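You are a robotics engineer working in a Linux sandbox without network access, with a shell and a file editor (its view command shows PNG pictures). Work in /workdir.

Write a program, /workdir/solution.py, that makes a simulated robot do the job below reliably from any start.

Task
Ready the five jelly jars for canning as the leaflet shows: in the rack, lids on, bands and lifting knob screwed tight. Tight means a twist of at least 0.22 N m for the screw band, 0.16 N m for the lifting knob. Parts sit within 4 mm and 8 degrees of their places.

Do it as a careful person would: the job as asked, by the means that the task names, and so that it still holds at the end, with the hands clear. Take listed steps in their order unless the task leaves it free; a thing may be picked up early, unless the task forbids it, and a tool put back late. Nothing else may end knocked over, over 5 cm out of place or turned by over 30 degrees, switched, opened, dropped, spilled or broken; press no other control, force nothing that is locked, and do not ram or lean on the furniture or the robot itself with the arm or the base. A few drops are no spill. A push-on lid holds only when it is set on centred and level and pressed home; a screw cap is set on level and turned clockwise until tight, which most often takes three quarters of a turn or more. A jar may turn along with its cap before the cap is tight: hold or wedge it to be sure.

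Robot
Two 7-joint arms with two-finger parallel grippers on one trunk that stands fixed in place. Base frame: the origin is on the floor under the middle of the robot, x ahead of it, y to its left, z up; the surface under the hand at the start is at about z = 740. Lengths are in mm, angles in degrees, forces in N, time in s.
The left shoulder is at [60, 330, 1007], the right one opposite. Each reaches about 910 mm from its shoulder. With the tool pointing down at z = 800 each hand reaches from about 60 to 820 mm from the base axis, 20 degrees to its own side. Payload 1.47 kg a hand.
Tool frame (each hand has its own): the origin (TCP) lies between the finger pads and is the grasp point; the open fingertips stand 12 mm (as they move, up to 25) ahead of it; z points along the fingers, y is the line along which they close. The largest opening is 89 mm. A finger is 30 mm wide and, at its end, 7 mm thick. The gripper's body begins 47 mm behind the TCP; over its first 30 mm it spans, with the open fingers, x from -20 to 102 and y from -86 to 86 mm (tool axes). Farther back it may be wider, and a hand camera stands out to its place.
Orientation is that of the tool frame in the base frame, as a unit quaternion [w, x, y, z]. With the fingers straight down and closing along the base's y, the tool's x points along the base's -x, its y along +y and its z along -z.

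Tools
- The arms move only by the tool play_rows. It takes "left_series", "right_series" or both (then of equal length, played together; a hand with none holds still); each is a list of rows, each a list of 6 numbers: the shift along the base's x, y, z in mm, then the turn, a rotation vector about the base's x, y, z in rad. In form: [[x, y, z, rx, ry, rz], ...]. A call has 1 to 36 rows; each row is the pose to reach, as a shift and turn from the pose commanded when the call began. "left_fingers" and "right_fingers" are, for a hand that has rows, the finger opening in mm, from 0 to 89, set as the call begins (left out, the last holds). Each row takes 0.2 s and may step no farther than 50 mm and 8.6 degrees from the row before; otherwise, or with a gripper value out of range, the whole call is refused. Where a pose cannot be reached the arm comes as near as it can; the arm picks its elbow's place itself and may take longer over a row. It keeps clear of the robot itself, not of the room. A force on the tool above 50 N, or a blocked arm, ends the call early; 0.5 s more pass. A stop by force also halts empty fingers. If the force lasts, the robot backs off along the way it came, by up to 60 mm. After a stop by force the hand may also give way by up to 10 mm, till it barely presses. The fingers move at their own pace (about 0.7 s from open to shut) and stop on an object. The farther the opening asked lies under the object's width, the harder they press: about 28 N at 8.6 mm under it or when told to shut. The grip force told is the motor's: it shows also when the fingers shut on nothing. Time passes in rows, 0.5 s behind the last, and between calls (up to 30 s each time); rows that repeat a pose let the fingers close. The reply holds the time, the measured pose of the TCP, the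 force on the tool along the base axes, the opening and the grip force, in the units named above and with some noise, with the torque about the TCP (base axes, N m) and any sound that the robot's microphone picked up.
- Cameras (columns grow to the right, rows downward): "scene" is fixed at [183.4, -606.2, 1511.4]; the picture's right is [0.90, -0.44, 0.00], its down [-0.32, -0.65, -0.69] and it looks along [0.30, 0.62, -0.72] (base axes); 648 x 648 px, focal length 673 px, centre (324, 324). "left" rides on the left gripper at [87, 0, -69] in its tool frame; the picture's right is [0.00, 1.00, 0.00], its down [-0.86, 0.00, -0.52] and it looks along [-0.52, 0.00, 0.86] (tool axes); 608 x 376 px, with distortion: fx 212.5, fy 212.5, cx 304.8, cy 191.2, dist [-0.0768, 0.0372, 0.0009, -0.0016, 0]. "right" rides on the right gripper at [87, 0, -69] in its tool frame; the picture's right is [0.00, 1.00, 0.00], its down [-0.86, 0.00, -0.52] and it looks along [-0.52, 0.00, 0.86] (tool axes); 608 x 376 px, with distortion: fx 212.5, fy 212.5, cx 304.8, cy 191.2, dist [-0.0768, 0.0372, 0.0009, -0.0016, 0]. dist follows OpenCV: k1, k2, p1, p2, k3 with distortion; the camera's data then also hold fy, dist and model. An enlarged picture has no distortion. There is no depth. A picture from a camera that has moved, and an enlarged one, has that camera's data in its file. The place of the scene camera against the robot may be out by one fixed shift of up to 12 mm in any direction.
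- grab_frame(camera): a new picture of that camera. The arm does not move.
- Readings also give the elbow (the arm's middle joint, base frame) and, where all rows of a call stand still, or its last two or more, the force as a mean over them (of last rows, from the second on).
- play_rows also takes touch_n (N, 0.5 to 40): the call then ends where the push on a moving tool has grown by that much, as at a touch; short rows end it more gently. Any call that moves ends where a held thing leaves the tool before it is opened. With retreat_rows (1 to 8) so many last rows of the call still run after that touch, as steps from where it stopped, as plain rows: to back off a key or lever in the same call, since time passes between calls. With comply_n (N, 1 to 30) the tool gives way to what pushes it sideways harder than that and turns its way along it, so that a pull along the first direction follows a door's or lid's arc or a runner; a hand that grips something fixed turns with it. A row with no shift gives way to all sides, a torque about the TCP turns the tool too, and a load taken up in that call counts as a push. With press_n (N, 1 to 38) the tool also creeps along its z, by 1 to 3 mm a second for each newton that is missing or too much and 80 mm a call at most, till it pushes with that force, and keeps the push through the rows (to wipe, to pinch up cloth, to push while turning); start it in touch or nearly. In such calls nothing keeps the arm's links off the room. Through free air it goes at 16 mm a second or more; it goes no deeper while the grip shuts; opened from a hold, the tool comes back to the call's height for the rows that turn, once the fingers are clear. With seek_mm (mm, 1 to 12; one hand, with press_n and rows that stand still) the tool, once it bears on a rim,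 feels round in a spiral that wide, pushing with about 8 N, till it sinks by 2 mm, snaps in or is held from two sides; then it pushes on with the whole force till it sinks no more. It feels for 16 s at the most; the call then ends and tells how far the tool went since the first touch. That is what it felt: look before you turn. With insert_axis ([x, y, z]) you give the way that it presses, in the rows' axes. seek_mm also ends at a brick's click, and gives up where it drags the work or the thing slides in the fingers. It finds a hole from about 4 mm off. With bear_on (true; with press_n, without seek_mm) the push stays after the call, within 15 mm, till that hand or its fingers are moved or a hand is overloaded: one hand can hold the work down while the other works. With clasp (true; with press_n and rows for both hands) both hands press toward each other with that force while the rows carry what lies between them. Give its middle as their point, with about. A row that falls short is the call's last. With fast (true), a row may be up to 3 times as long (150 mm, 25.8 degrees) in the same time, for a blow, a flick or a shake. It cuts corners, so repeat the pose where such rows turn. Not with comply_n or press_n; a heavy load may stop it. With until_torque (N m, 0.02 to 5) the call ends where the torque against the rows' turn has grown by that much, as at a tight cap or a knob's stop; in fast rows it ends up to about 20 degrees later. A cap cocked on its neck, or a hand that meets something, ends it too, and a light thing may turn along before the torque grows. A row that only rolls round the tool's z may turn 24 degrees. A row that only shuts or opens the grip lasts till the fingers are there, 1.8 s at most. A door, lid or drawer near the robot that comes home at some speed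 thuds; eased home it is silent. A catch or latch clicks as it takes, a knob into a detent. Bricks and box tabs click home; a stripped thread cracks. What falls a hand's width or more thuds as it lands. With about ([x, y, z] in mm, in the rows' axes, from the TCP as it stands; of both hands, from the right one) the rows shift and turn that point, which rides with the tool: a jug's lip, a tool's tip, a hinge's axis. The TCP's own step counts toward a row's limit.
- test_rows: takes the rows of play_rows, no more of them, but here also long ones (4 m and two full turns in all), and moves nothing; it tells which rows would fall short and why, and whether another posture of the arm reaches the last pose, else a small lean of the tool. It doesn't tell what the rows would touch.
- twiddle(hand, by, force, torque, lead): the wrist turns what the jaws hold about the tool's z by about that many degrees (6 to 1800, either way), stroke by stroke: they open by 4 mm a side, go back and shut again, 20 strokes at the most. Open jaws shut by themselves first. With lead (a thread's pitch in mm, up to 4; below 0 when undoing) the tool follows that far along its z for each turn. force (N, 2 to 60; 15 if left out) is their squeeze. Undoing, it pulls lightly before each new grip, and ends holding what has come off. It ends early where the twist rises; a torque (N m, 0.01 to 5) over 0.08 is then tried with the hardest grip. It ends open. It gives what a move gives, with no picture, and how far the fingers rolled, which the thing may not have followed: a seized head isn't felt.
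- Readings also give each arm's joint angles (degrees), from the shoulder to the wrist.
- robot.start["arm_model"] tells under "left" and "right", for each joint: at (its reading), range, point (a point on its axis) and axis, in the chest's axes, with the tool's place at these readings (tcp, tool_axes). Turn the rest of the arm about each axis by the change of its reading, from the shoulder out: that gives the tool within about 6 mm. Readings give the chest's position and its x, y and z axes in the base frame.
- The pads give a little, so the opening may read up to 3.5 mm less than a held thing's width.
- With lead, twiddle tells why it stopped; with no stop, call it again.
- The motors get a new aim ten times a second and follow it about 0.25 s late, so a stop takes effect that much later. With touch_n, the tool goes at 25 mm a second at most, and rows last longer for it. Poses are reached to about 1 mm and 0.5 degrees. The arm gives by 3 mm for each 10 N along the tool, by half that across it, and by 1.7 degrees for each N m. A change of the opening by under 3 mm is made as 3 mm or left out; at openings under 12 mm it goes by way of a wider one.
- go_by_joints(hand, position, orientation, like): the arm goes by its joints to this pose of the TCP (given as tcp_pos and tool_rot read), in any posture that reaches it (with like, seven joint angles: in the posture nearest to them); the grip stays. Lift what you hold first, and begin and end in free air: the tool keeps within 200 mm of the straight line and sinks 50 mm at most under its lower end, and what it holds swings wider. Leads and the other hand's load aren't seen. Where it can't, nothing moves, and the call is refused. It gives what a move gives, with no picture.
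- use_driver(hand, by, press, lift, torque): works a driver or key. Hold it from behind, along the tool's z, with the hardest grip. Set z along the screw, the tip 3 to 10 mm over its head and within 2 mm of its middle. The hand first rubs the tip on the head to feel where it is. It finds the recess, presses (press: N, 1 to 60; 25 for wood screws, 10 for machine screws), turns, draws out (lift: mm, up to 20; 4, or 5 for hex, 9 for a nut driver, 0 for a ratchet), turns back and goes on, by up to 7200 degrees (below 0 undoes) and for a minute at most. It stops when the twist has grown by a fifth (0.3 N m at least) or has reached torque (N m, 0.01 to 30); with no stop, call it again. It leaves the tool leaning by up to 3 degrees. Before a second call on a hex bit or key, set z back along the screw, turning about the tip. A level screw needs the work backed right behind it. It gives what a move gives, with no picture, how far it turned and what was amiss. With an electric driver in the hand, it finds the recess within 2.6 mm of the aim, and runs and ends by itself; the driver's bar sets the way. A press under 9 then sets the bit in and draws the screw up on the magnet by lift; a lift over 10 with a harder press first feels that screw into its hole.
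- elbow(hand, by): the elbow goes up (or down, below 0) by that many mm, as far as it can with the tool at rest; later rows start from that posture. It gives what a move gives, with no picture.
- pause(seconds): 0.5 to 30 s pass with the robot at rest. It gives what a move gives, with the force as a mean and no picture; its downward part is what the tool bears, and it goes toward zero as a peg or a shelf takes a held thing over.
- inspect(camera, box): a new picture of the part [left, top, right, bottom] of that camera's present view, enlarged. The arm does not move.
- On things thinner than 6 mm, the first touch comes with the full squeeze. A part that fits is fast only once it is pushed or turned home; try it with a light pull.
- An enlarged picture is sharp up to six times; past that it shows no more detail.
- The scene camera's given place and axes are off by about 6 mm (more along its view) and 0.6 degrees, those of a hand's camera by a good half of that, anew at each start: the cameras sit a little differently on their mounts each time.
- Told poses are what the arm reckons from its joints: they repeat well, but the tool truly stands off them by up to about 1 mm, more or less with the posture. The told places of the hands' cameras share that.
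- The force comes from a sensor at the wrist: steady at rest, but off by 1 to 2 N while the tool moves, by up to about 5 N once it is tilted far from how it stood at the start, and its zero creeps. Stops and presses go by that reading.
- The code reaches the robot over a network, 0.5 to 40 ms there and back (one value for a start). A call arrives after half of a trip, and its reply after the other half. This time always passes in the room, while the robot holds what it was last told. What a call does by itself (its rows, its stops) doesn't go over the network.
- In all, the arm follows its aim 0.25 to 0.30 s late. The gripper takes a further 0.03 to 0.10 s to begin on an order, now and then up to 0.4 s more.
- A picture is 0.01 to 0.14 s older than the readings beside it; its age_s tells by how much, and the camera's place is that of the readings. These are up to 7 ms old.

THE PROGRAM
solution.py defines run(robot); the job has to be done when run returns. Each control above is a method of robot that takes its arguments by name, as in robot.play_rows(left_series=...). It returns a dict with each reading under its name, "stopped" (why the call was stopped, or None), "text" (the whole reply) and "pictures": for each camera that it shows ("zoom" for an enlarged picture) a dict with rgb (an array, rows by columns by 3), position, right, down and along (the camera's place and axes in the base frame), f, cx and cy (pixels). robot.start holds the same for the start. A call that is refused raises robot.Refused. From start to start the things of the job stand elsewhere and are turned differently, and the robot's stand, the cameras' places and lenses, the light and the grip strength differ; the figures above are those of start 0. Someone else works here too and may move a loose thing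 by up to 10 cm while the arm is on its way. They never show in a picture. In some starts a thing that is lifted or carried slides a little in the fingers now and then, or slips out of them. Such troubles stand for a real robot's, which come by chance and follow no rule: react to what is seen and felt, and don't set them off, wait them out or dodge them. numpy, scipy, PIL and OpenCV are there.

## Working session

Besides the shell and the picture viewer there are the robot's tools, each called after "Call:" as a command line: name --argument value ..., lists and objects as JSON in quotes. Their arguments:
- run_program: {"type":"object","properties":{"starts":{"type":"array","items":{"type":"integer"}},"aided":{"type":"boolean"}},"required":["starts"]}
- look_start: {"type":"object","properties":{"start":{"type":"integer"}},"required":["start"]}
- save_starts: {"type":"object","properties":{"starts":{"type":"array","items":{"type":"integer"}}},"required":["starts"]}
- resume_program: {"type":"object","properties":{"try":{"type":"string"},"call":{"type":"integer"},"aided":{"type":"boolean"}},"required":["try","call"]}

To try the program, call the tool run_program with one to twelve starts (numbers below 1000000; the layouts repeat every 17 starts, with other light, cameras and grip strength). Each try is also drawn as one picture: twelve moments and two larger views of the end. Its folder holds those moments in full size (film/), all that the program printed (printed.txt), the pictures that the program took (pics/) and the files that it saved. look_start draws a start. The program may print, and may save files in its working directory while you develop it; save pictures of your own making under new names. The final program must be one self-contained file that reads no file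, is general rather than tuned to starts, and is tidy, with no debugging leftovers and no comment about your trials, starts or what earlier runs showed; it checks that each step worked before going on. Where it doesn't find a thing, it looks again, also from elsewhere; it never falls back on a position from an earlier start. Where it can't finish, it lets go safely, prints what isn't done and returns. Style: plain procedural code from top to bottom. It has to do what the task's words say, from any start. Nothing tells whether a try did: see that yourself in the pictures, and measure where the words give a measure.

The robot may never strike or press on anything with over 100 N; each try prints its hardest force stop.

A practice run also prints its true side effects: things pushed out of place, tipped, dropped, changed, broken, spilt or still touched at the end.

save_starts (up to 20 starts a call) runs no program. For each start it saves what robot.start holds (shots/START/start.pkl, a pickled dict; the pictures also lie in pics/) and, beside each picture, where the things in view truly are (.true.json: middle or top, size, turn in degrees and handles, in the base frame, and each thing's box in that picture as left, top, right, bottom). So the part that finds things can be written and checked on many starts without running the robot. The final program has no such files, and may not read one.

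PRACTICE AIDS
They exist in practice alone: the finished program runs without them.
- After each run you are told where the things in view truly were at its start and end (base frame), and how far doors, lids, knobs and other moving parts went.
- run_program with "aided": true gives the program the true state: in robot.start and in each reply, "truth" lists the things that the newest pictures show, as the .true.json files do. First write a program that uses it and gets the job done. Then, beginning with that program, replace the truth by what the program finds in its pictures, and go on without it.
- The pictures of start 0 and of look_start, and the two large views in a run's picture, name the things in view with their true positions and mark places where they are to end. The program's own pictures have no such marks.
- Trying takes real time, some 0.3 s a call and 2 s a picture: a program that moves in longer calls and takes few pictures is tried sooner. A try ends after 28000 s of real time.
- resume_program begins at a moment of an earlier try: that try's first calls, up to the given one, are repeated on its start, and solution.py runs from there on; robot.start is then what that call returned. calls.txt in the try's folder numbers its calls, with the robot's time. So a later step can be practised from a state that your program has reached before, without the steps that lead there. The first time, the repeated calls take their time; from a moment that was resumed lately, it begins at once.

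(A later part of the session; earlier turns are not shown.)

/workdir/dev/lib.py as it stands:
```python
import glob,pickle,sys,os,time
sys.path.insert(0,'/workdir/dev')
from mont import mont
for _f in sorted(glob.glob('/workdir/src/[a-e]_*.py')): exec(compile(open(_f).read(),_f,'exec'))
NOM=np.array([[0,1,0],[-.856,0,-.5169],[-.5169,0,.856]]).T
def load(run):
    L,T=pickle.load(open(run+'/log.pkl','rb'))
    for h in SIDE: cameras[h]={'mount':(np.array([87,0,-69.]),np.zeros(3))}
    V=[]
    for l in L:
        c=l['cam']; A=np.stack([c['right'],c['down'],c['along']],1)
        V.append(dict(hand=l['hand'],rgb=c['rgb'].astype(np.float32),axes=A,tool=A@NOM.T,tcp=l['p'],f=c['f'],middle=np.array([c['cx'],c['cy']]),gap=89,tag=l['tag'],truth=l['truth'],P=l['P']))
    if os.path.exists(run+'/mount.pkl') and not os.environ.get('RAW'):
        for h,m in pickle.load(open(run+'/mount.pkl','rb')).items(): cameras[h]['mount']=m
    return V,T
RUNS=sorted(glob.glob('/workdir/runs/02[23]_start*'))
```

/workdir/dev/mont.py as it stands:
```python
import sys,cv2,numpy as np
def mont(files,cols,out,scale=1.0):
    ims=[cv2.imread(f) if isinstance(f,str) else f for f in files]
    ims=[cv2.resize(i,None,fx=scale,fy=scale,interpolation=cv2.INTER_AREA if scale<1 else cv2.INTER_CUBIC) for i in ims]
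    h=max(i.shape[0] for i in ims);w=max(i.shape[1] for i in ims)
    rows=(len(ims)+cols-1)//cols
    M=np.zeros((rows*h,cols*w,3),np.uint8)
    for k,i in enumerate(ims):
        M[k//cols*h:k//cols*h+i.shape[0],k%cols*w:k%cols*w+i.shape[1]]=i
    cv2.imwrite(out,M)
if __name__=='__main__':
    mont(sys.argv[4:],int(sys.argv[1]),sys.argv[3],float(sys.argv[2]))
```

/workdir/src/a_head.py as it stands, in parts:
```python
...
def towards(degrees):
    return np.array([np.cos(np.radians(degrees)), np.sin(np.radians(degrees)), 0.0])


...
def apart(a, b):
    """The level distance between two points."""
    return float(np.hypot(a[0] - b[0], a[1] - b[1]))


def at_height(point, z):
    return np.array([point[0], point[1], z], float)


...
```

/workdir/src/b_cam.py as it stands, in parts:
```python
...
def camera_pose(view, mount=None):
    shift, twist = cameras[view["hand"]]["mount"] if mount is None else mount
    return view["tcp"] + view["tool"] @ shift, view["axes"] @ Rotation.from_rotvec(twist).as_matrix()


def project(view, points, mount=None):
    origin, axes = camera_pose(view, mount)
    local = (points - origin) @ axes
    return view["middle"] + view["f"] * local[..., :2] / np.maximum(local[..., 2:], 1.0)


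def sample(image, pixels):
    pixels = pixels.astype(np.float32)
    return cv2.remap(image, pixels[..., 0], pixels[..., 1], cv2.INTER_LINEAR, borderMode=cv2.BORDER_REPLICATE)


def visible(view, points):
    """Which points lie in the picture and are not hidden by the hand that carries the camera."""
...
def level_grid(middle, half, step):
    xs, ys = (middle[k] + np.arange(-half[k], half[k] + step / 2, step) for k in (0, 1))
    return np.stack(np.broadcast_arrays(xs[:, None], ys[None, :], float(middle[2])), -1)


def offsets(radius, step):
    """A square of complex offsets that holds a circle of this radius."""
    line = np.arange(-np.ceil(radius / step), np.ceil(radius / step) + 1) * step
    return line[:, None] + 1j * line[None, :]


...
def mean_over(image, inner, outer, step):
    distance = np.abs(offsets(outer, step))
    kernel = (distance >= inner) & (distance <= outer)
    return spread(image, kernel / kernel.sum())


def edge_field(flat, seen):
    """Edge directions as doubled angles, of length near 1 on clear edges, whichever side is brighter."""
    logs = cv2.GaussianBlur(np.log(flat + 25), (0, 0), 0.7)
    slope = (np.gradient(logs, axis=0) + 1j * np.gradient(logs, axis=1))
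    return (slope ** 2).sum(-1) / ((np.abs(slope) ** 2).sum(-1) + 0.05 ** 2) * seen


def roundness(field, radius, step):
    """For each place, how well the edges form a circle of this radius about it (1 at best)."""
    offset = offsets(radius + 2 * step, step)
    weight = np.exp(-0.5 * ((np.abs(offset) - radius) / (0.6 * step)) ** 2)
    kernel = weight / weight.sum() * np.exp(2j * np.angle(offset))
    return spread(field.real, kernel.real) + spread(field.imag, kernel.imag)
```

```bash
cd /workdir/dev; cat > t_col.py <<'E'
from lib import *
import collections
ST=collections.defaultdict(list); tiles=collections.defaultdict(list)
for run in RUNS:
    V,T=load(run)
    for v in V:
        if v['tag']!='survey': continue
        g=level_grid([620,40,740],(250,600),10); s=visible(v,g); im=sample(v['rgb'],project(v,g))[s]
        wood=im[(im[:,0]>im[:,2]*1.3)&(im[:,1]>im[:,0]*.72)&(im[:,0]>90)]
        if len(wood)>50: w=np.median(wood,0); ST['wood'].append([w[1]/w[0],w[2]/w[0],w[0]])
        for t in T:
            k=t['name'].split()[-1]
            if k=='rack': continue
            z={'jar':t['foot_top_z'][1]-8,'lid':766,'band':t['centre'][2]+7.5}[k]
            g=level_grid([*t['centre'][:2],z],(45,45),1.5)
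            if visible(v,g)[10:-10,10:-10].mean()<.98: continue
            im=sample(v['rgb'],project(v,g)); d=np.abs(offsets(45,1.5))
            m={'jar':d<15,'lid':d<20,'band':(d>22)&(d<27)}[k]
            c=np.median(im[m],0); ST[k].append([c[1]/c[0],c[2]/c[0],c[0]]); tiles[k].append(im[...,::-1].astype(np.uint8))
for k,a in ST.items(): print(k,len(a)); print(np.percentile(a,[0,2,10,50,90,98,100],axis=0).T.round(2))
rng=np.random.default_rng(0)
mont([tiles[k][i] for k in tiles for i in rng.choice(len(tiles[k]),96,replace=False)],24,'../tmp/m.png')
E
python3 t_col.py
```

```text
wood 144
[[  0.76   0.78   0.79   0.83   0.87   0.89   0.9 ]
 [  0.5    0.5    0.54   0.58   0.64   0.67   0.69]
 [133.   142.18 152.56 179.3  211.47 251.83 253.  ]]
jar 192
[[2.2000e-01 2.4000e-01 2.6000e-01 3.4000e-01 7.5000e-01 9.9000e-01
  1.0100e+00]
 [3.1000e-01 3.3000e-01 3.6000e-01 4.1000e-01 7.0000e-01 9.7000e-01
  1.0000e+00]
 [6.0630e+01 6.3520e+01 7.4020e+01 9.6510e+01 1.3635e+02 2.3025e+02
  2.5487e+02]]
band 278
[[6.5000e-01 7.1000e-01 7.5000e-01 8.4000e-01 9.9000e-01 1.0300e+00
  1.1200e+00]
 [1.4000e-01 2.3000e-01 2.6000e-01 3.5000e-01 7.0000e-01 9.7000e-01
  9.9000e-01]
 [6.3320e+01 1.0324e+02 1.2359e+02 1.6982e+02 2.5041e+02 2.5500e+02
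  2.5500e+02]]
lid 300
[[  0.9    0.91   0.94   1.     1.14   1.25   1.3 ]
 [  0.75   0.81   0.86   0.97   1.17   1.34   1.36]
 [103.35 118.65 140.94 197.39 254.65 254.88 254.97]]
```

View /workdir/tmp/m.png

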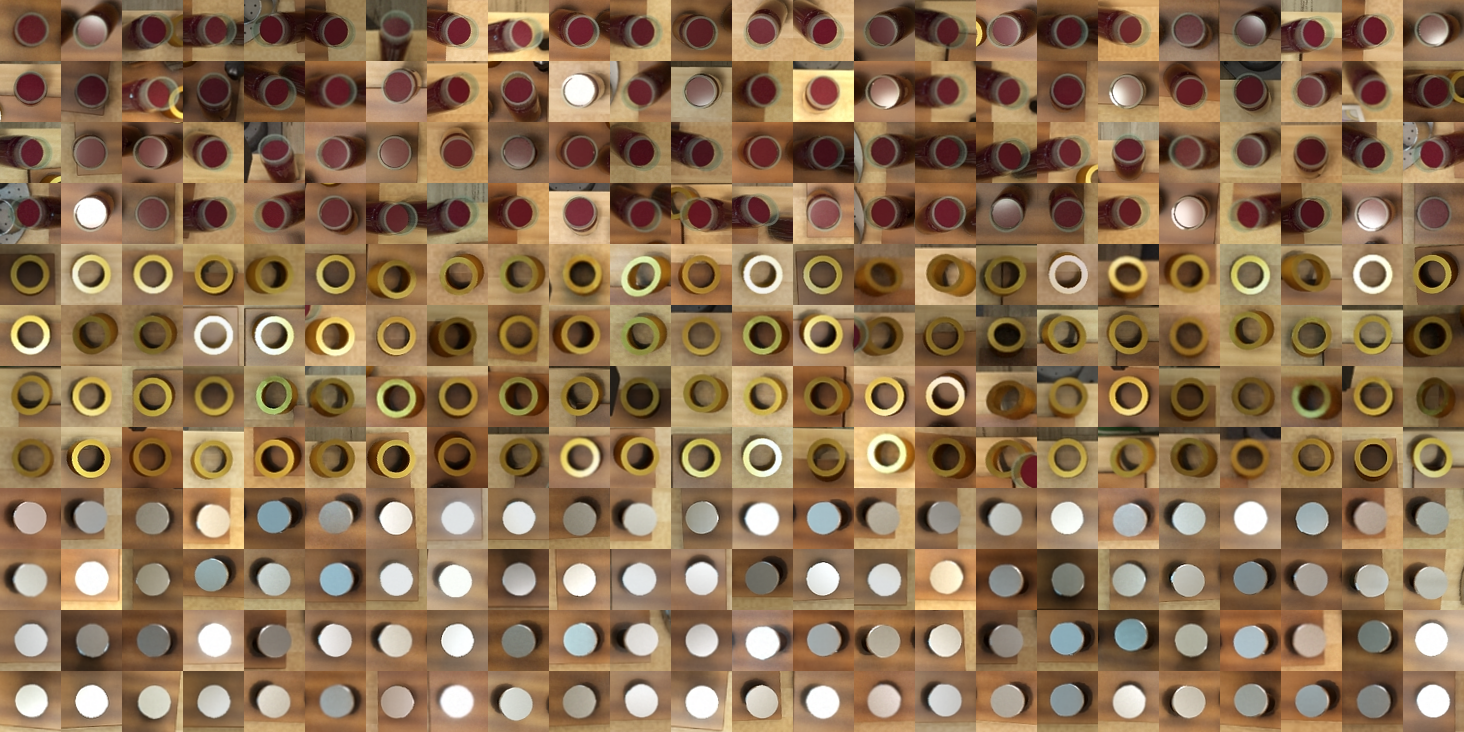

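```bash
cd /workdir; cat > src/d_spot.py <<'E'


# ---------------------------------------------------------------- spotting loose parts

SPOT_HEIGHT = {"jar": 69.0, "lid": 24.0, "band": 19.0, "knob": 27.0}


def ramp(value, low, high):
    return np.clip((value - low) / (high - low), 0, 1)


def colours(flat):
    """How much each pixel looks like jelly, gold, bare metal, black plastic or wood (0 to 1)."""
    red, green, blue = np.moveaxis(flat + 4, -1, 0)
    jelly = ramp(red / green, 1.15, 1.5) * ramp(blue / green, 0.85, 1.0)
    gold = ramp(blue / green, 0.62, 0.48) * ramp(green / red, 0.55, 0.65)
    metal = ramp(blue / red, 0.68, 0.8) * ramp(green / red, 0.8, 0.88) * ramp(green, 45, 75)
    black = ramp(red, 95, 60) * ramp(red / green, 1.7, 1.35) * ramp(blue / green, 0.55, 0.7)
    wood = ramp(blue / red, 0.8, 0.7) * ramp(red, 60, 95) * (1 - jelly)
    return {"jelly": jelly, "gold": gold, "metal": metal, "black": black, "wood": wood}


def likeness(kind, flat, seen, step):
    """For each place in a levelled picture, how much it looks like the top of such a part."""
    colour, field = colours(flat), edge_field(flat, seen)

    def circle(radius):
        return ndimage.maximum_filter(np.maximum(roundness(field, radius, step), 0), 3)

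    if kind == "jar":
        return mean_over(colour["jelly"], 0, 18, step) * (0.2 + circle(21) + circle(25)) / 1.4
    if kind == "lid":
        return mean_over(colour["metal"], 0, 21, step) * mean_over(1 - colour["metal"], 29, 35, step) * circle(25)
    if kind == "band":
        glare = ramp(flat[..., 1], 200, 240)
        ring = mean_over(np.maximum(colour["gold"], glare), 21, 28, step)
        return ring * (1 - mean_over(np.maximum(colour["jelly"], glare), 0, 15, step)) * (circle(29) + circle(20)) / 1.6
    around = mean_over(1 - colour["black"], 27, 36, step) * ramp(mean_over(colour["wood"], 27, 45, step), 0.1, 0.5)
    return mean_over(colour["black"], 0, 17, step) ** 2 * around


def spot(kind, views, middle, half):
    """Rough places of such parts as the views agree on them, best first, as (score, top) pairs."""
    step = 2.0
    grid = level_grid(at_height(middle, world["table"] + SPOT_HEIGHT[kind]), half, step)
    total, weights = 0.0, 0.15
    for view in views:
        seen = visible(view, grid)
        ray = grid - camera_pose(view)[0]
        weight = ramp(mean_over(seen, 0, 30, step), 0.7, 1.0) * ray[..., 2] ** 2 / (ray ** 2).sum(-1)
        score = likeness(kind, sample(view["rgb"], project(view, grid)), seen, step)
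        total, weights = total + weight * ndimage.maximum_filter(score, 3), weights + weight
    score = ndimage.gaussian_filter(total / weights, 1.5)
    peaks = (score == ndimage.maximum_filter(score, 35)) & (score > 0.05)
    return sorted(zip(score[peaks], grid[peaks]), key=lambda peak: -peak[0])
E
cat > dev/t_spot.py <<'E'
from lib import *
for run in RUNS:
    V,T=load(run); t=time.time(); S=[v for v in V if v['tag']=='survey']; out=run[-7:]
    for k in SPOT_HEIGHT:
        P=spot(k,S,(620,40),(340,680)); tr=[x for x in T if x['name'].endswith(k)]
        if k=='knob': out+=' knob '+' '.join(f'{s:.2f}@{p[0]:.0f},{p[1]:.0f}' for s,p in P[:3]); continue
        hit=[max([(s,apart(p,x['centre'])) for s,p in P if apart(p,x['centre'])<15],default=(0,0)) for x in tr]
        fp=[(s,p) for s,p in P if min(apart(p,x['centre']) for x in tr)>=15]
        out+=f" | {k} {min(h[0] for h in hit):.2f} e{max(h[1] for h in hit):.0f} fp "+(f"{fp[0][0]:.2f}@{fp[0][1][0]:.0f},{fp[0][1][1]:.0f}" if fp else '-')
    print(out,round(time.time()-t,1))
E
cd dev; python3 t_spot.py
```

```text
start18 | jar 0.43 e7 fp - | lid 0.81 e2 fp 0.27@748,390 | band 0.57 e3 fp 0.15@688,-618 knob 0.19@748,386 0.15@480,-290 0.14@476,-504 3.9
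start24 | jar 0.38 e3 fp - | lid 0.75 e2 fp 0.30@706,394 | band 0.72 e2 fp 0.12@688,-620 knob 0.50@624,470 0.18@482,-178 0.18@336,-380 3.7
start25 | jar 0.76 e6 fp - | lid 0.49 e2 fp 0.12@592,-10 | band 0.63 e3 fp 0.11@706,-620 knob 0.69@484,414 0.21@556,-174 0.20@536,-258 3.5
start17 | jar 0.64 e5 fp - | lid 0.75 e4 fp 0.14@744,-120 | band 0.54 e4 fp 0.13@518,-576 knob 0.58@396,266 0.22@304,-378 0.20@300,68 5.1
start19 | jar 0.51 e2 fp - | lid 0.84 e2 fp 0.20@686,-4 | band 0.73 e2 fp 0.11@894,104 knob 0.32@588,142 0.20@392,-110 0.19@390,114 5.0
start20 | jar 0.56 e3 fp - | lid 0.73 e1 fp 0.20@494,252 | band 0.78 e5 fp 0.12@798,-578 knob 0.52@498,254 0.23@484,-262 0.22@500,-126 5.8
start22 | jar 0.75 e4 fp - | lid 0.60 e2 fp 0.23@440,436 | band 0.71 e4 fp 0.11@916,160 knob 0.30@444,436 0.25@346,-168 0.23@348,358 5.2
start23 | jar 0.59 e4 fp - | lid 0.83 e2 fp 0.16@736,226 | band 0.74 e2 fp 0.13@624,-530 knob 0.56@864,486 0.20@588,478 0.16@486,172 5.7
start26 | jar 0.69 e2 fp - | lid 0.59 e2 fp 0.18@734,578 | band 0.77 e2 fp 0.10@562,-576 knob 0.38@736,576 0.14@474,-20 0.13@314,378 5.3
start27 | jar 0.51 e2 fp - | lid 0.59 e0 fp 0.21@756,332 | band 0.75 e1 fp 0.10@564,-622 knob 0.63@498,414 0.18@442,368 0.18@434,168 5.0
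start29 | jar 0.82 e2 fp - | lid 0.86 e0 fp 0.14@496,144 | band 0.82 e2 fp 0.11@612,-576 knob 0.65@500,486 0.24@344,376 0.24@462,392 5.1
start30 | jar 0.71 e5 fp - | lid 0.75 e2 fp 0.19@410,16 | band 0.78 e4 fp 0.10@782,-54 knob 0.24@348,352 0.24@344,72 0.20@408,18 5.0
start33 | jar 0.82 e6 fp - | lid 0.80 e2 fp 0.18@648,382 | band 0.85 e4 fp 0.11@628,-528 knob 0.41@496,148 0.15@856,-522 0.14@332,-502 5.1
```

```bash
cd /workdir/dev; cat > t_knobtiles.py <<'E'
from lib import *
K={18:(748,386),24:(624,470),25:(484,414),17:(396,266),19:(588,142),20:(498,254),22:(444,436),23:(864,486),26:(736,576),27:(498,414),29:(500,486),30:(348,352),33:(496,148)}
if __name__=='__main__':
  rows=[]
  for run in RUNS:
    V,T=load(run); k=K[int(run[-2:])]; row=[]
    for v in V:
        if v['tag']!='survey': continue
        g=level_grid([*k,767],(50,50),1.)
        if visible(v,g)[30:-30,30:-30].mean()<.9: continue
        row.append(sample(v['rgb'],project(v,g))[...,::-1].astype(np.uint8))
    rows+=(row+[np.zeros((101,101,3),np.uint8)]*7)[:7]
  mont(rows,14,'../tmp/m.png')
E
python3 t_knobtiles.py
```

```text
(no output)
```

View /workdir/tmp/m.png

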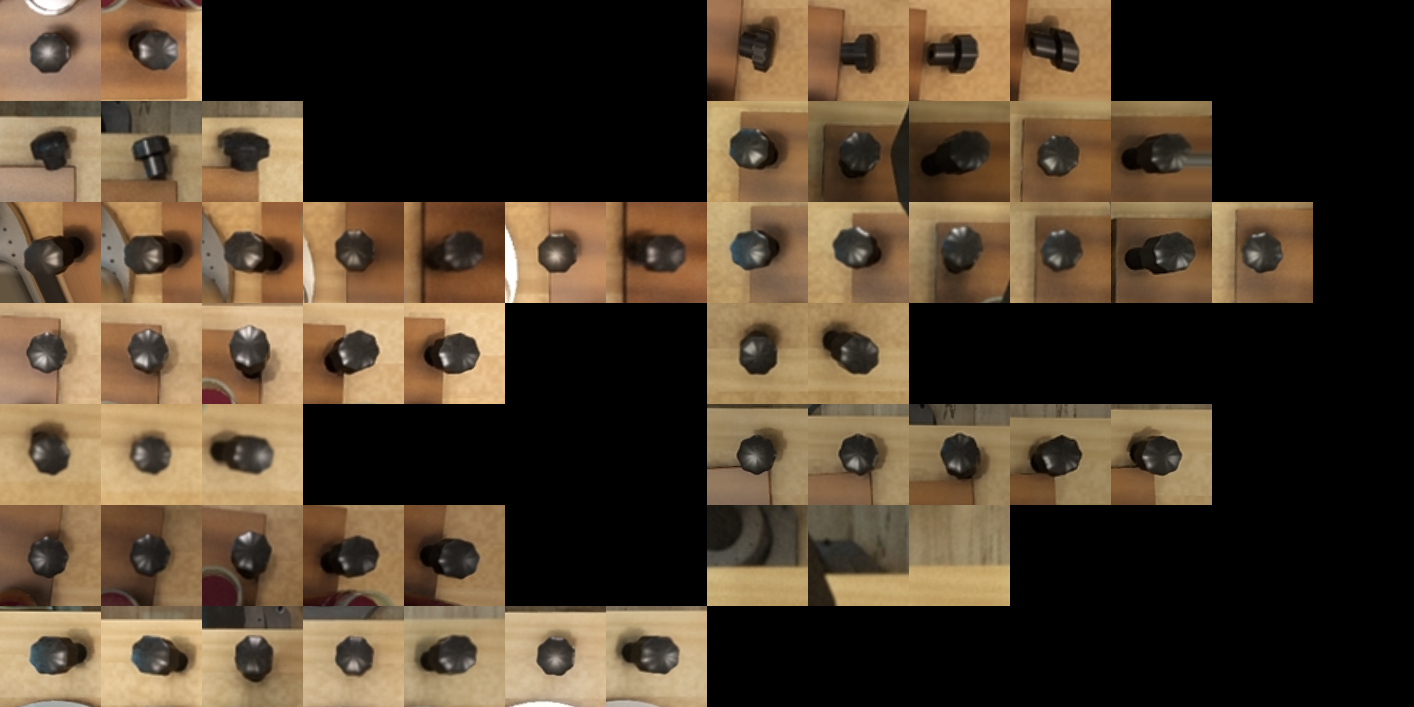

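```bash
cd /workdir; python3 - <<'E'
s=open('src/d_spot.py').read()
s=s.replace('''    black = ramp(red, 95, 60) * ramp(red / green, 1.7, 1.35) * ramp(blue / green, 0.55, 0.7)
''','''    plain = ramp(red / green, 1.6, 1.3) * ramp(blue / red, 0.55, 0.75)
''').replace('"black": black','"plain": plain').replace('''    wood = ramp(blue / red, 0.8, 0.7) * ramp(red, 60, 95) * (1 - jelly)
''','''    wood = ramp(blue / red, 0.8, 0.7) * ramp(red, 40, 70) * (1 - jelly) * (1 - gold)
''').replace("black plastic or wood","something without colour, or wood")
s=s.replace('''    around = mean_over(1 - colour["black"], 27, 36, step) * ramp(mean_over(colour["wood"], 27, 45, step), 0.1, 0.5)
    return mean_over(colour["black"], 0, 17, step) ** 2 * around
''','''    wood = mean_over(colour["wood"], 24, 34, step)
    ground = mean_over(colour["wood"] * flat[..., 0], 24, 34, step) / (wood + 0.01)
    darker = ramp(mean_over(flat[..., 0], 0, 18, step) / (ground + 1), 0.85, 0.6)
    return mean_over(colour["plain"], 0, 18, step) ** 2 * darker * ramp(wood, 0.45, 0.8)
''')
open('src/d_spot.py','w').write(s)
E
cd dev; python3 t_spot.py | sed 's/|.*knob//'
```

```text
start18  0.81@748,388 0.36@476,328 0.31@818,-610 3.5
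start24  0.27@820,-610 0.26@624,468 0.19@476,-524 3.5
start25  0.68@486,412 0.31@430,-104 0.27@430,-336 3.2
start17  0.66@396,264 0.16@780,-570 0.15@304,374 5.0
start19  0.43@588,144 0.23@390,370 0.20@392,-376 4.8
start20  0.83@494,252 0.26@388,180 0.25@392,-256 5.3
start22  0.83@442,434 0.19@352,-168 0.18@344,386 4.9
start23  0.71@864,486 0.15@842,-522 0.14@482,-482 5.0
start26  0.75@736,576 0.23@846,-566 0.16@486,-504 5.0
start27  0.82@498,414 0.31@434,-316 0.26@440,-526 5.3
start29  0.82@500,484 0.22@802,-570 0.19@344,-48 5.1
start30  0.66@412,16 0.30@350,-374 0.28@348,-164 4.9
start33  0.88@494,148 0.24@434,-334 0.23@434,-42 4.9
```

```bash
cd /workdir; python3 - <<'E'
s=open('src/d_spot.py').read()
i=s.index('    wood = mean_over(colour["wood"], 24, 34'); j=s.index('def spot(')
s=s[:i]+'''    red = mean_over(flat[..., 0], 0, 5, step)
    around = np.sort([np.roll(red, np.round(30 / step * towards(a)[:2]).astype(int), (0, 1))
                      for a in range(0, 360, 45)], 0)
    darker = ramp(mean_over(flat[..., 0], 0, 16, step) / (around[2] + 1), 0.9, 0.6)
    return mean_over(colour["plain"], 0, 16, step) * darker * ramp(mean_over(colour["wood"], 24, 34, step), 0.4, 0.7)


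'''+s[j:]
s=s.replace("plain = ramp(red / green, 1.6, 1.3) * ramp(blue / red, 0.55, 0.75)","plain = ramp((blue + 15) / (red + 15), 0.62, 0.78) * ramp((green + 15) / (red + 15), 0.65, 0.8)")
open('src/d_spot.py','w').write(s)
E
cd dev; python3 t_spot.py | sed 's/|.*knob//'
```

```text
start18  0.88@750,388 0.55@820,-614 0.39@476,320 3.6
start24  0.69@624,468 0.46@820,-614 0.23@788,42 3.6
start25  0.88@484,414 0.36@428,-334 0.34@534,-260 3.3
start17  0.83@398,264 0.41@780,-568 0.22@298,376 5.2
start19  0.74@588,144 0.18@706,-8 0.18@636,-94 5.1
start20  0.94@496,252 0.33@810,-570 0.23@456,-362 5.4
start22  0.93@442,434 0.26@350,-352 0.22@816,268 5.1
start23  0.87@864,486 0.37@844,-522 0.25@450,-310 5.5
start26  0.91@736,576 0.34@840,-568 0.18@538,-308 5.1
start27  0.95@498,414 0.29@436,-572 0.26@434,-364 5.4
start29  0.95@500,484 0.33@798,-568 0.26@820,290 5.3
start30  0.84@412,16 0.26@348,-352 0.25@348,-146 5.1
start33  0.96@496,148 0.39@828,-520 0.35@434,-324 5.1
```

```bash
cd /workdir/dev; python3 - <<'E'
from lib import *
ims=[]
for run in RUNS:
    V,T=load(run)
    for v in V:
        if v['tag']=='hover':
            t=min(T,key=lambda t:apart(t['centre'],v['P']))
            if t['name'].endswith('jar'): ims.append((t['tilt'],v['rgb'][:,115:493,::-1].astype(np.uint8)))
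print([i[0] for i in ims])
mont([i[1] for i in ims[:18]],6,'../tmp/m.png',.66)
E
```

```text
[12, 0, 0, 14, 0, 0, 0, 0, 0, 9, 0, 0, 0, 0, 0, 0, 10, 0, 0, 12, 0]
```

View /workdir/tmp/m.png

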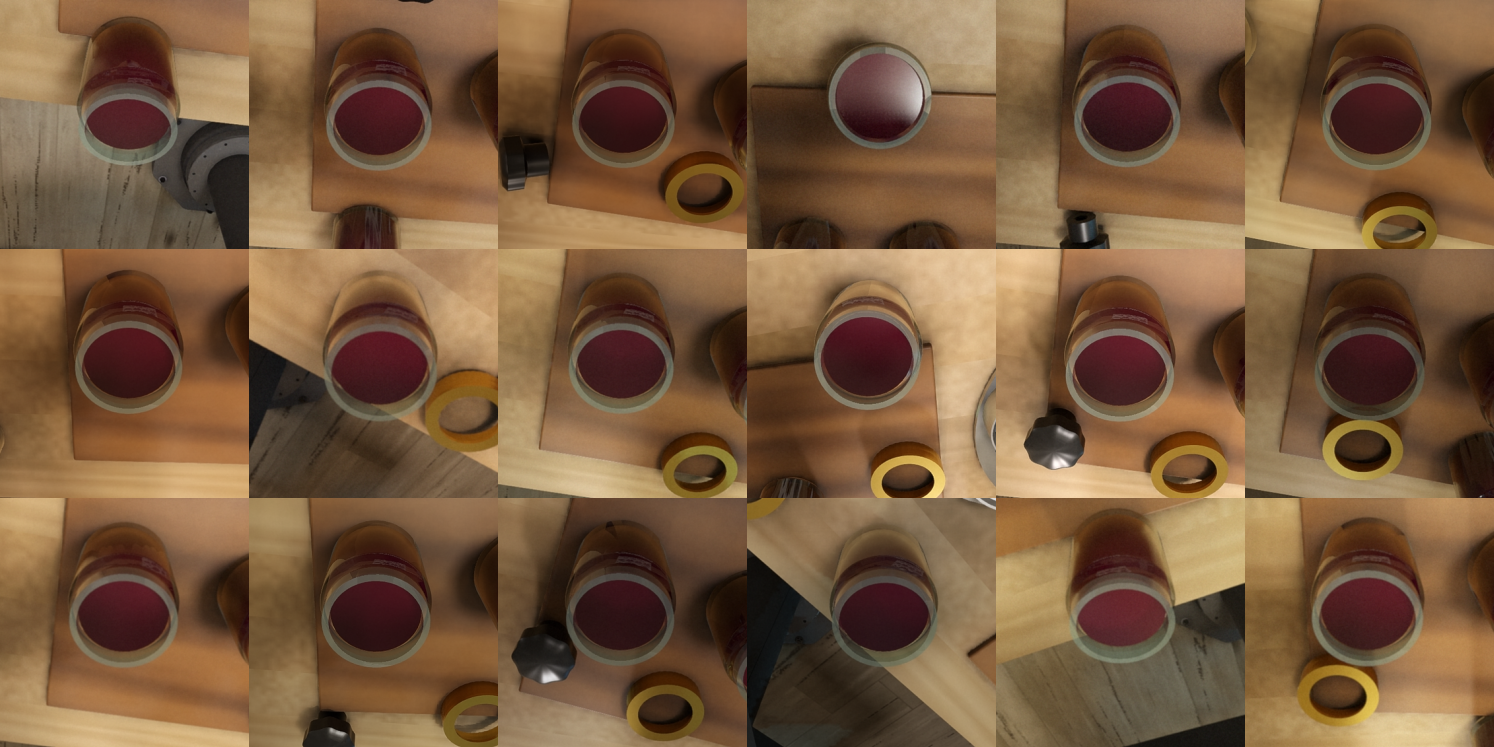

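```bash
cd /workdir && ls && cat src/a_head.py src/b_cam.py
```

```text
dev
pics
runs
shots
solution.py
src
start0
tmp
"""Readies five jelly jars for canning: jars into the rack, lids on, bands and knob screwed tight.

Lengths are in mm and angles in degrees, in the robot's base frame. A part's pose is the middle of
its top face and its upward axis.
"""
import cv2
import numpy as np
from scipy import ndimage
from scipy.optimize import least_squares
from scipy.spatial.transform import Rotation

SIDE = {"left": 1, "right": -1}
UP = np.array([0.0, 0.0, 1.0])

# The rack, with heights above the table.
PLATE, CUP_TOP, POST_TOP = 6.0, 28.0, 119.0
PLATE_RADIUS, CUP_CIRCLE = 108.0, 73.0
HOLE_RINGS = [(16.58, 10), (33.28, 15), (54.08, 25), (72.86, 30), (91.62, 40)]
HOLES = np.concatenate([-r * np.exp(2j * np.pi * np.arange(n) / n) for r, n in HOLE_RINGS])

now = {}      # the newest readings
cameras = {}  # per hand: how its camera sits on it
world = {"table": 740.0}


# ---------------------------------------------------------------- geometry

def turned(axis, degrees):
    return Rotation.from_rotvec(np.radians(degrees) * np.asarray(axis, float)).as_matrix()


def unit(vector):
    return np.asarray(vector, float) / np.linalg.norm(vector)


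def towards(degrees):
    return np.array([np.cos(np.radians(degrees)), np.sin(np.radians(degrees)), 0.0])


def bearing(vector):
    return float(np.degrees(np.arctan2(vector[1], vector[0])))


def apart(a, b):
    """The level distance between two points."""
    return float(np.hypot(a[0] - b[0], a[1] - b[1]))


def at_height(point, z):
    return np.array([point[0], point[1], z], float)


def angle_between(a, b):
    return float(np.degrees(np.arccos(np.clip(np.dot(a, b), -1, 1))))


def nearest_angle(angle, to, period=360):
    return (angle - to + period / 2) % period - period / 2 + to


def tipping(a, b):
    """The shortest turn that takes direction a to direction b."""
    normal = np.cross(a, b)
    return turned(normal / (np.linalg.norm(normal) + 1e-12), angle_between(a, b))


# ---------------------------------------------------------------- cameras

def camera_pose(view, mount=None):
    shift, twist = cameras[view["hand"]]["mount"] if mount is None else mount
    return view["tcp"] + view["tool"] @ shift, view["axes"] @ Rotation.from_rotvec(twist).as_matrix()


def project(view, points, mount=None):
    origin, axes = camera_pose(view, mount)
    local = (points - origin) @ axes
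    return view["middle"] + view["f"] * local[..., :2] / np.maximum(local[..., 2:], 1.0)


def sample(image, pixels):
    pixels = pixels.astype(np.float32)
    return cv2.remap(image, pixels[..., 0], pixels[..., 1], cv2.INTER_LINEAR, borderMode=cv2.BORDER_REPLICATE)


def visible(view, points):
    """Which points lie in the picture and are not hidden by the hand that carries the camera."""
    pixels = project(view, points)
    height, width = view["rgb"].shape[:2]
    seen = ((pixels > 1) & (pixels < [width - 2, height - 2])).all(-1)
    eye = cameras[view["hand"]]["mount"][0]
    ray = (points - view["tcp"]) @ view["tool"] - eye
    tip = finger_reach(view["gap"]) + 2
    for face in (16.0, 0.0, -16.0):
        share = (face - eye[0]) / np.minimum(ray[..., 0], -1e-6)
        y, z = np.abs(eye[1] + share * ray[..., 1]), eye[2] + share * ray[..., 2]
        inner = view["gap"] / 2 - 1.5
        finger = (z < tip) & (y > inner) & (y < inner + 20 + 0.6 * (tip - z))
        seen &= ~((share < 1) & (finger | (z < -42)))
    return seen


def finger_reach(gap):
    """How far the fingertips stand ahead of the TCP at this opening."""
    return float(np.interp(gap, [0, 20, 40, 50, 58, 66, 75, 89], [24.1, 25, 24.1, 22.8, 21.3, 19.6, 17.1, 12.2]))


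def level_grid(middle, half, step):
    xs, ys = (middle[k] + np.arange(-half[k], half[k] + step / 2, step) for k in (0, 1))
    return np.stack(np.broadcast_arrays(xs[:, None], ys[None, :], float(middle[2])), -1)


def offsets(radius, step):
    """A square of complex offsets that holds a circle of this radius."""
    line = np.arange(-np.ceil(radius / step), np.ceil(radius / step) + 1) * step
    return line[:, None] + 1j * line[None, :]


def spread(image, kernel):
    return cv2.filter2D(image.astype(np.float32), -1, kernel.astype(np.float32), borderType=cv2.BORDER_CONSTANT)


def mean_over(image, inner, outer, step):
    distance = np.abs(offsets(outer, step))
    kernel = (distance >= inner) & (distance <= outer)
    return spread(image, kernel / kernel.sum())


def edge_field(flat, seen):
    """Edge directions as doubled angles, of length near 1 on clear edges, whichever side is brighter."""
    logs = cv2.GaussianBlur(np.log(flat + 25), (0, 0), 0.7)
    slope = (np.gradient(logs, axis=0) + 1j * np.gradient(logs, axis=1))
    return (slope ** 2).sum(-1) / ((np.abs(slope) ** 2).sum(-1) + 0.05 ** 2) * seen


def roundness(field, radius, step):
    """For each place, how well the edges form a circle of this radius about it (1 at best)."""
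    offset = offsets(radius + 2 * step, step)
    weight = np.exp(-0.5 * ((np.abs(offset) - radius) / (0.6 * step)) ** 2)
    kernel = weight / weight.sum() * np.exp(2j * np.angle(offset))
    return spread(field.real, kernel.real) + spread(field.imag, kernel.imag)
```

```bash
cd /workdir && cat src/c_rack.py src/d_spot.py
```

```text
# ---------------------------------------------------------------- seeing the rack

def hole_points(rack):
    x, y, z, angle = rack
    places = x + 1j * y + HOLES * np.exp(1j * np.radians(angle))
    return np.stack([places.real, places.imag, np.full(len(places), z)], -1)


def spot_rack(views, middle, half):
    """The rough middle of the rack: a grey disc with a round edge. None if no view shows one."""
    step = 3.0
    grid = level_grid(at_height(middle, world["table"] + PLATE), half, step)
    maps = []
    for view in views:
        flat, seen = sample(view["rgb"], project(view, grid)), visible(view, grid)
        rim = ndimage.maximum_filter(roundness(edge_field(flat, seen), PLATE_RADIUS, step), 3)
        grey = (flat[..., 2] + 5 > 0.72 * (flat[..., 0] + 5)) & seen
        maps.append(np.maximum(rim, 0) * mean_over(grey, 0, 100, step))
    score = ndimage.gaussian_filter(np.sum(maps, 0), 1)
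    return grid[np.unravel_index(score.argmax(), score.shape)] if score.max() > 0.1 else None


def match_holes(view, middle):
    """Pairs the dark dots near this point with the plate's holes: pixels, hole numbers and rack pose."""
    step, z = 0.5, world["table"] + PLATE
    grid = level_grid(at_height(middle, z), (120, 120), step)
    grey = cv2.GaussianBlur(sample(view["rgb"], project(view, grid)).mean(-1), (0, 0), 1.0)
    dark = cv2.morphologyEx(grey, cv2.MORPH_BLACKHAT, cv2.getStructuringElement(cv2.MORPH_ELLIPSE, (19, 19)))
    dark = dark / (grey + dark + 5) * visible(view, grid)
    labels, _ = ndimage.label((dark > 0.1) & (dark > 0.5 * ndimage.maximum_filter(dark, 11)))
    dots = []
    for number, box in enumerate(ndimage.find_objects(labels), 1):
        blob = labels[box] == number
        if 8 <= min(blob.shape) and max(blob.shape) <= 14 and blob.mean() > 0.66 and np.ptp(blob.shape) <= 2:
            row, column = ndimage.center_of_mass(blob * dark[box])
            dots.append(grid[box[0].start, box[1].start] + step * np.array([row, column, 0]))
    if len(dots) < 15:
        return None
    dots = np.array(dots)
    places = dots[:, 0] + 1j * dots[:, 1]
    centres = middle[0] + 1j * middle[1] + offsets(16, 1.0).ravel()
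    radii = np.array([radius for radius, _ in HOLE_RINGS])
    distances = np.abs(places[None] - centres[:, None])[..., None]
    votes = {scale: np.exp(-0.5 * ((distances - scale * radii) ** 2).min(-1)).sum(1)
             for scale in np.arange(0.95, 1.051, 0.0125)}
    scale = max(votes, key=lambda s: votes[s].max())
    centre = centres[votes[scale].argmax()]
    spins = scale * np.exp(1j * np.radians(np.arange(-36, 36, 0.5)))
    misses = np.abs(places[None, :, None] - centre - spins[:, None, None] * HOLES).min(-1)
    spin = spins[np.exp(-0.25 * misses ** 2).sum(1).argmax()]
    for limit in (2.5, 2.0, 1.5):
        misses = np.abs(places[:, None] - centre - spin * HOLES)
        good = misses.min(1) < limit
        if good.sum() < max(15, 0.6 * len(dots)):
            return None
        numbers = misses.argmin(1)[good]
        spin, centre = np.polyfit(HOLES[numbers], places[good], 1)
    return project(view, dots[good]), numbers, np.array([centre.real, centre.imag, z, np.degrees(np.angle(spin))])


def see_rack(view, middle):
    """The holes of the rack in one view, looked for within a hand's width of this point."""
    match = match_holes(view, middle)
    if match is None:
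        rough = spot_rack([view], middle, (240, 240))
        match = None if rough is None else match_holes(view, rough)
    return match


def fit_mount(sightings, plate_height=None):
    """Fits a camera's mount and the rack's pose to the holes seen from several sides."""
    shift, twist = cameras[sightings[0][0]["hand"]]["mount"]
    first = sightings[0][1][2]
    fifths = [round((first[3] - match[2][3]) / 72) for _, match in sightings]

    def misses(q):
        rows = [(project(view, hole_points(q[6:] - [0, 0, 0, 72 * fifth])[numbers], (q[:3], q[3:6])) - pixels).ravel()
                for (view, (pixels, numbers, _)), fifth in zip(sightings, fifths)]
        height = [] if plate_height is None else [(q[8] - plate_height) * 0.5] * 50
        return np.concatenate(rows + [height])

    fit = least_squares(misses, np.r_[shift, twist, first], loss="soft_l1", f_scale=0.5, x_scale="jac")
    return (fit.x[:3], fit.x[3:6]), fit.x[6:], float(np.sqrt(np.mean(fit.fun ** 2)))


# ---------------------------------------------------------------- spotting loose parts

SPOT_HEIGHT = {"jar": 69.0, "lid": 24.0, "band": 19.0, "knob": 27.0}


def ramp(value, low, high):
    return np.clip((value - low) / (high - low), 0, 1)


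def colours(flat):
    """How much each pixel looks like jelly, gold, bare metal, something without colour, or wood (0 to 1)."""
    red, green, blue = np.moveaxis(flat + 4, -1, 0)
    jelly = ramp(red / green, 1.15, 1.5) * ramp(blue / green, 0.85, 1.0)
    gold = ramp(blue / green, 0.62, 0.48) * ramp(green / red, 0.55, 0.65)
    metal = ramp(blue / red, 0.68, 0.8) * ramp(green / red, 0.8, 0.88) * ramp(green, 45, 75)
    plain = ramp((blue + 15) / (red + 15), 0.62, 0.78) * ramp((green + 15) / (red + 15), 0.65, 0.8)
    wood = ramp(blue / red, 0.8, 0.7) * ramp(red, 40, 70) * (1 - jelly) * (1 - gold)
    return {"jelly": jelly, "gold": gold, "metal": metal, "plain": plain, "wood": wood}


def likeness(kind, flat, seen, step):
    """For each place in a levelled picture, how much it looks like the top of such a part."""
    colour, field = colours(flat), edge_field(flat, seen)

    def circle(radius):
        return ndimage.maximum_filter(np.maximum(roundness(field, radius, step), 0), 3)

    if kind == "jar":
        return mean_over(colour["jelly"], 0, 18, step) * (0.2 + circle(21) + circle(25)) / 1.4
    if kind == "lid":
        return mean_over(colour["metal"], 0, 21, step) * mean_over(1 - colour["metal"], 29, 35, step) * circle(25)
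    if kind == "band":
        glare = ramp(flat[..., 1], 200, 240)
        ring = mean_over(np.maximum(colour["gold"], glare), 21, 28, step)
        return ring * (1 - mean_over(np.maximum(colour["jelly"], glare), 0, 15, step)) * (circle(29) + circle(20)) / 1.6
    red = mean_over(flat[..., 0], 0, 5, step)
    around = np.sort([np.roll(red, np.round(30 / step * towards(a)[:2]).astype(int), (0, 1))
                      for a in range(0, 360, 45)], 0)
    darker = ramp(mean_over(flat[..., 0], 0, 16, step) / (around[2] + 1), 0.9, 0.6)
    return mean_over(colour["plain"], 0, 16, step) * darker * ramp(mean_over(colour["wood"], 24, 34, step), 0.4, 0.7)


def spot(kind, views, middle, half):
    """Rough places of such parts as the views agree on them, best first, as (score, top) pairs."""
    step = 2.0
    grid = level_grid(at_height(middle, world["table"] + SPOT_HEIGHT[kind]), half, step)
    total, weights = 0.0, 0.15
    for view in views:
        seen = visible(view, grid)
        ray = grid - camera_pose(view)[0]
        weight = ramp(mean_over(seen, 0, 30, step), 0.7, 1.0) * ray[..., 2] ** 2 / (ray ** 2).sum(-1)
        score = likeness(kind, sample(view["rgb"], project(view, grid)), seen, step)
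        total, weights = total + weight * ndimage.maximum_filter(score, 3), weights + weight
    score = ndimage.gaussian_filter(total / weights, 1.5)
    peaks = (score == ndimage.maximum_filter(score, 35)) & (score > 0.05)
    return sorted(zip(score[peaks], grid[peaks]), key=lambda peak: -peak[0])
```

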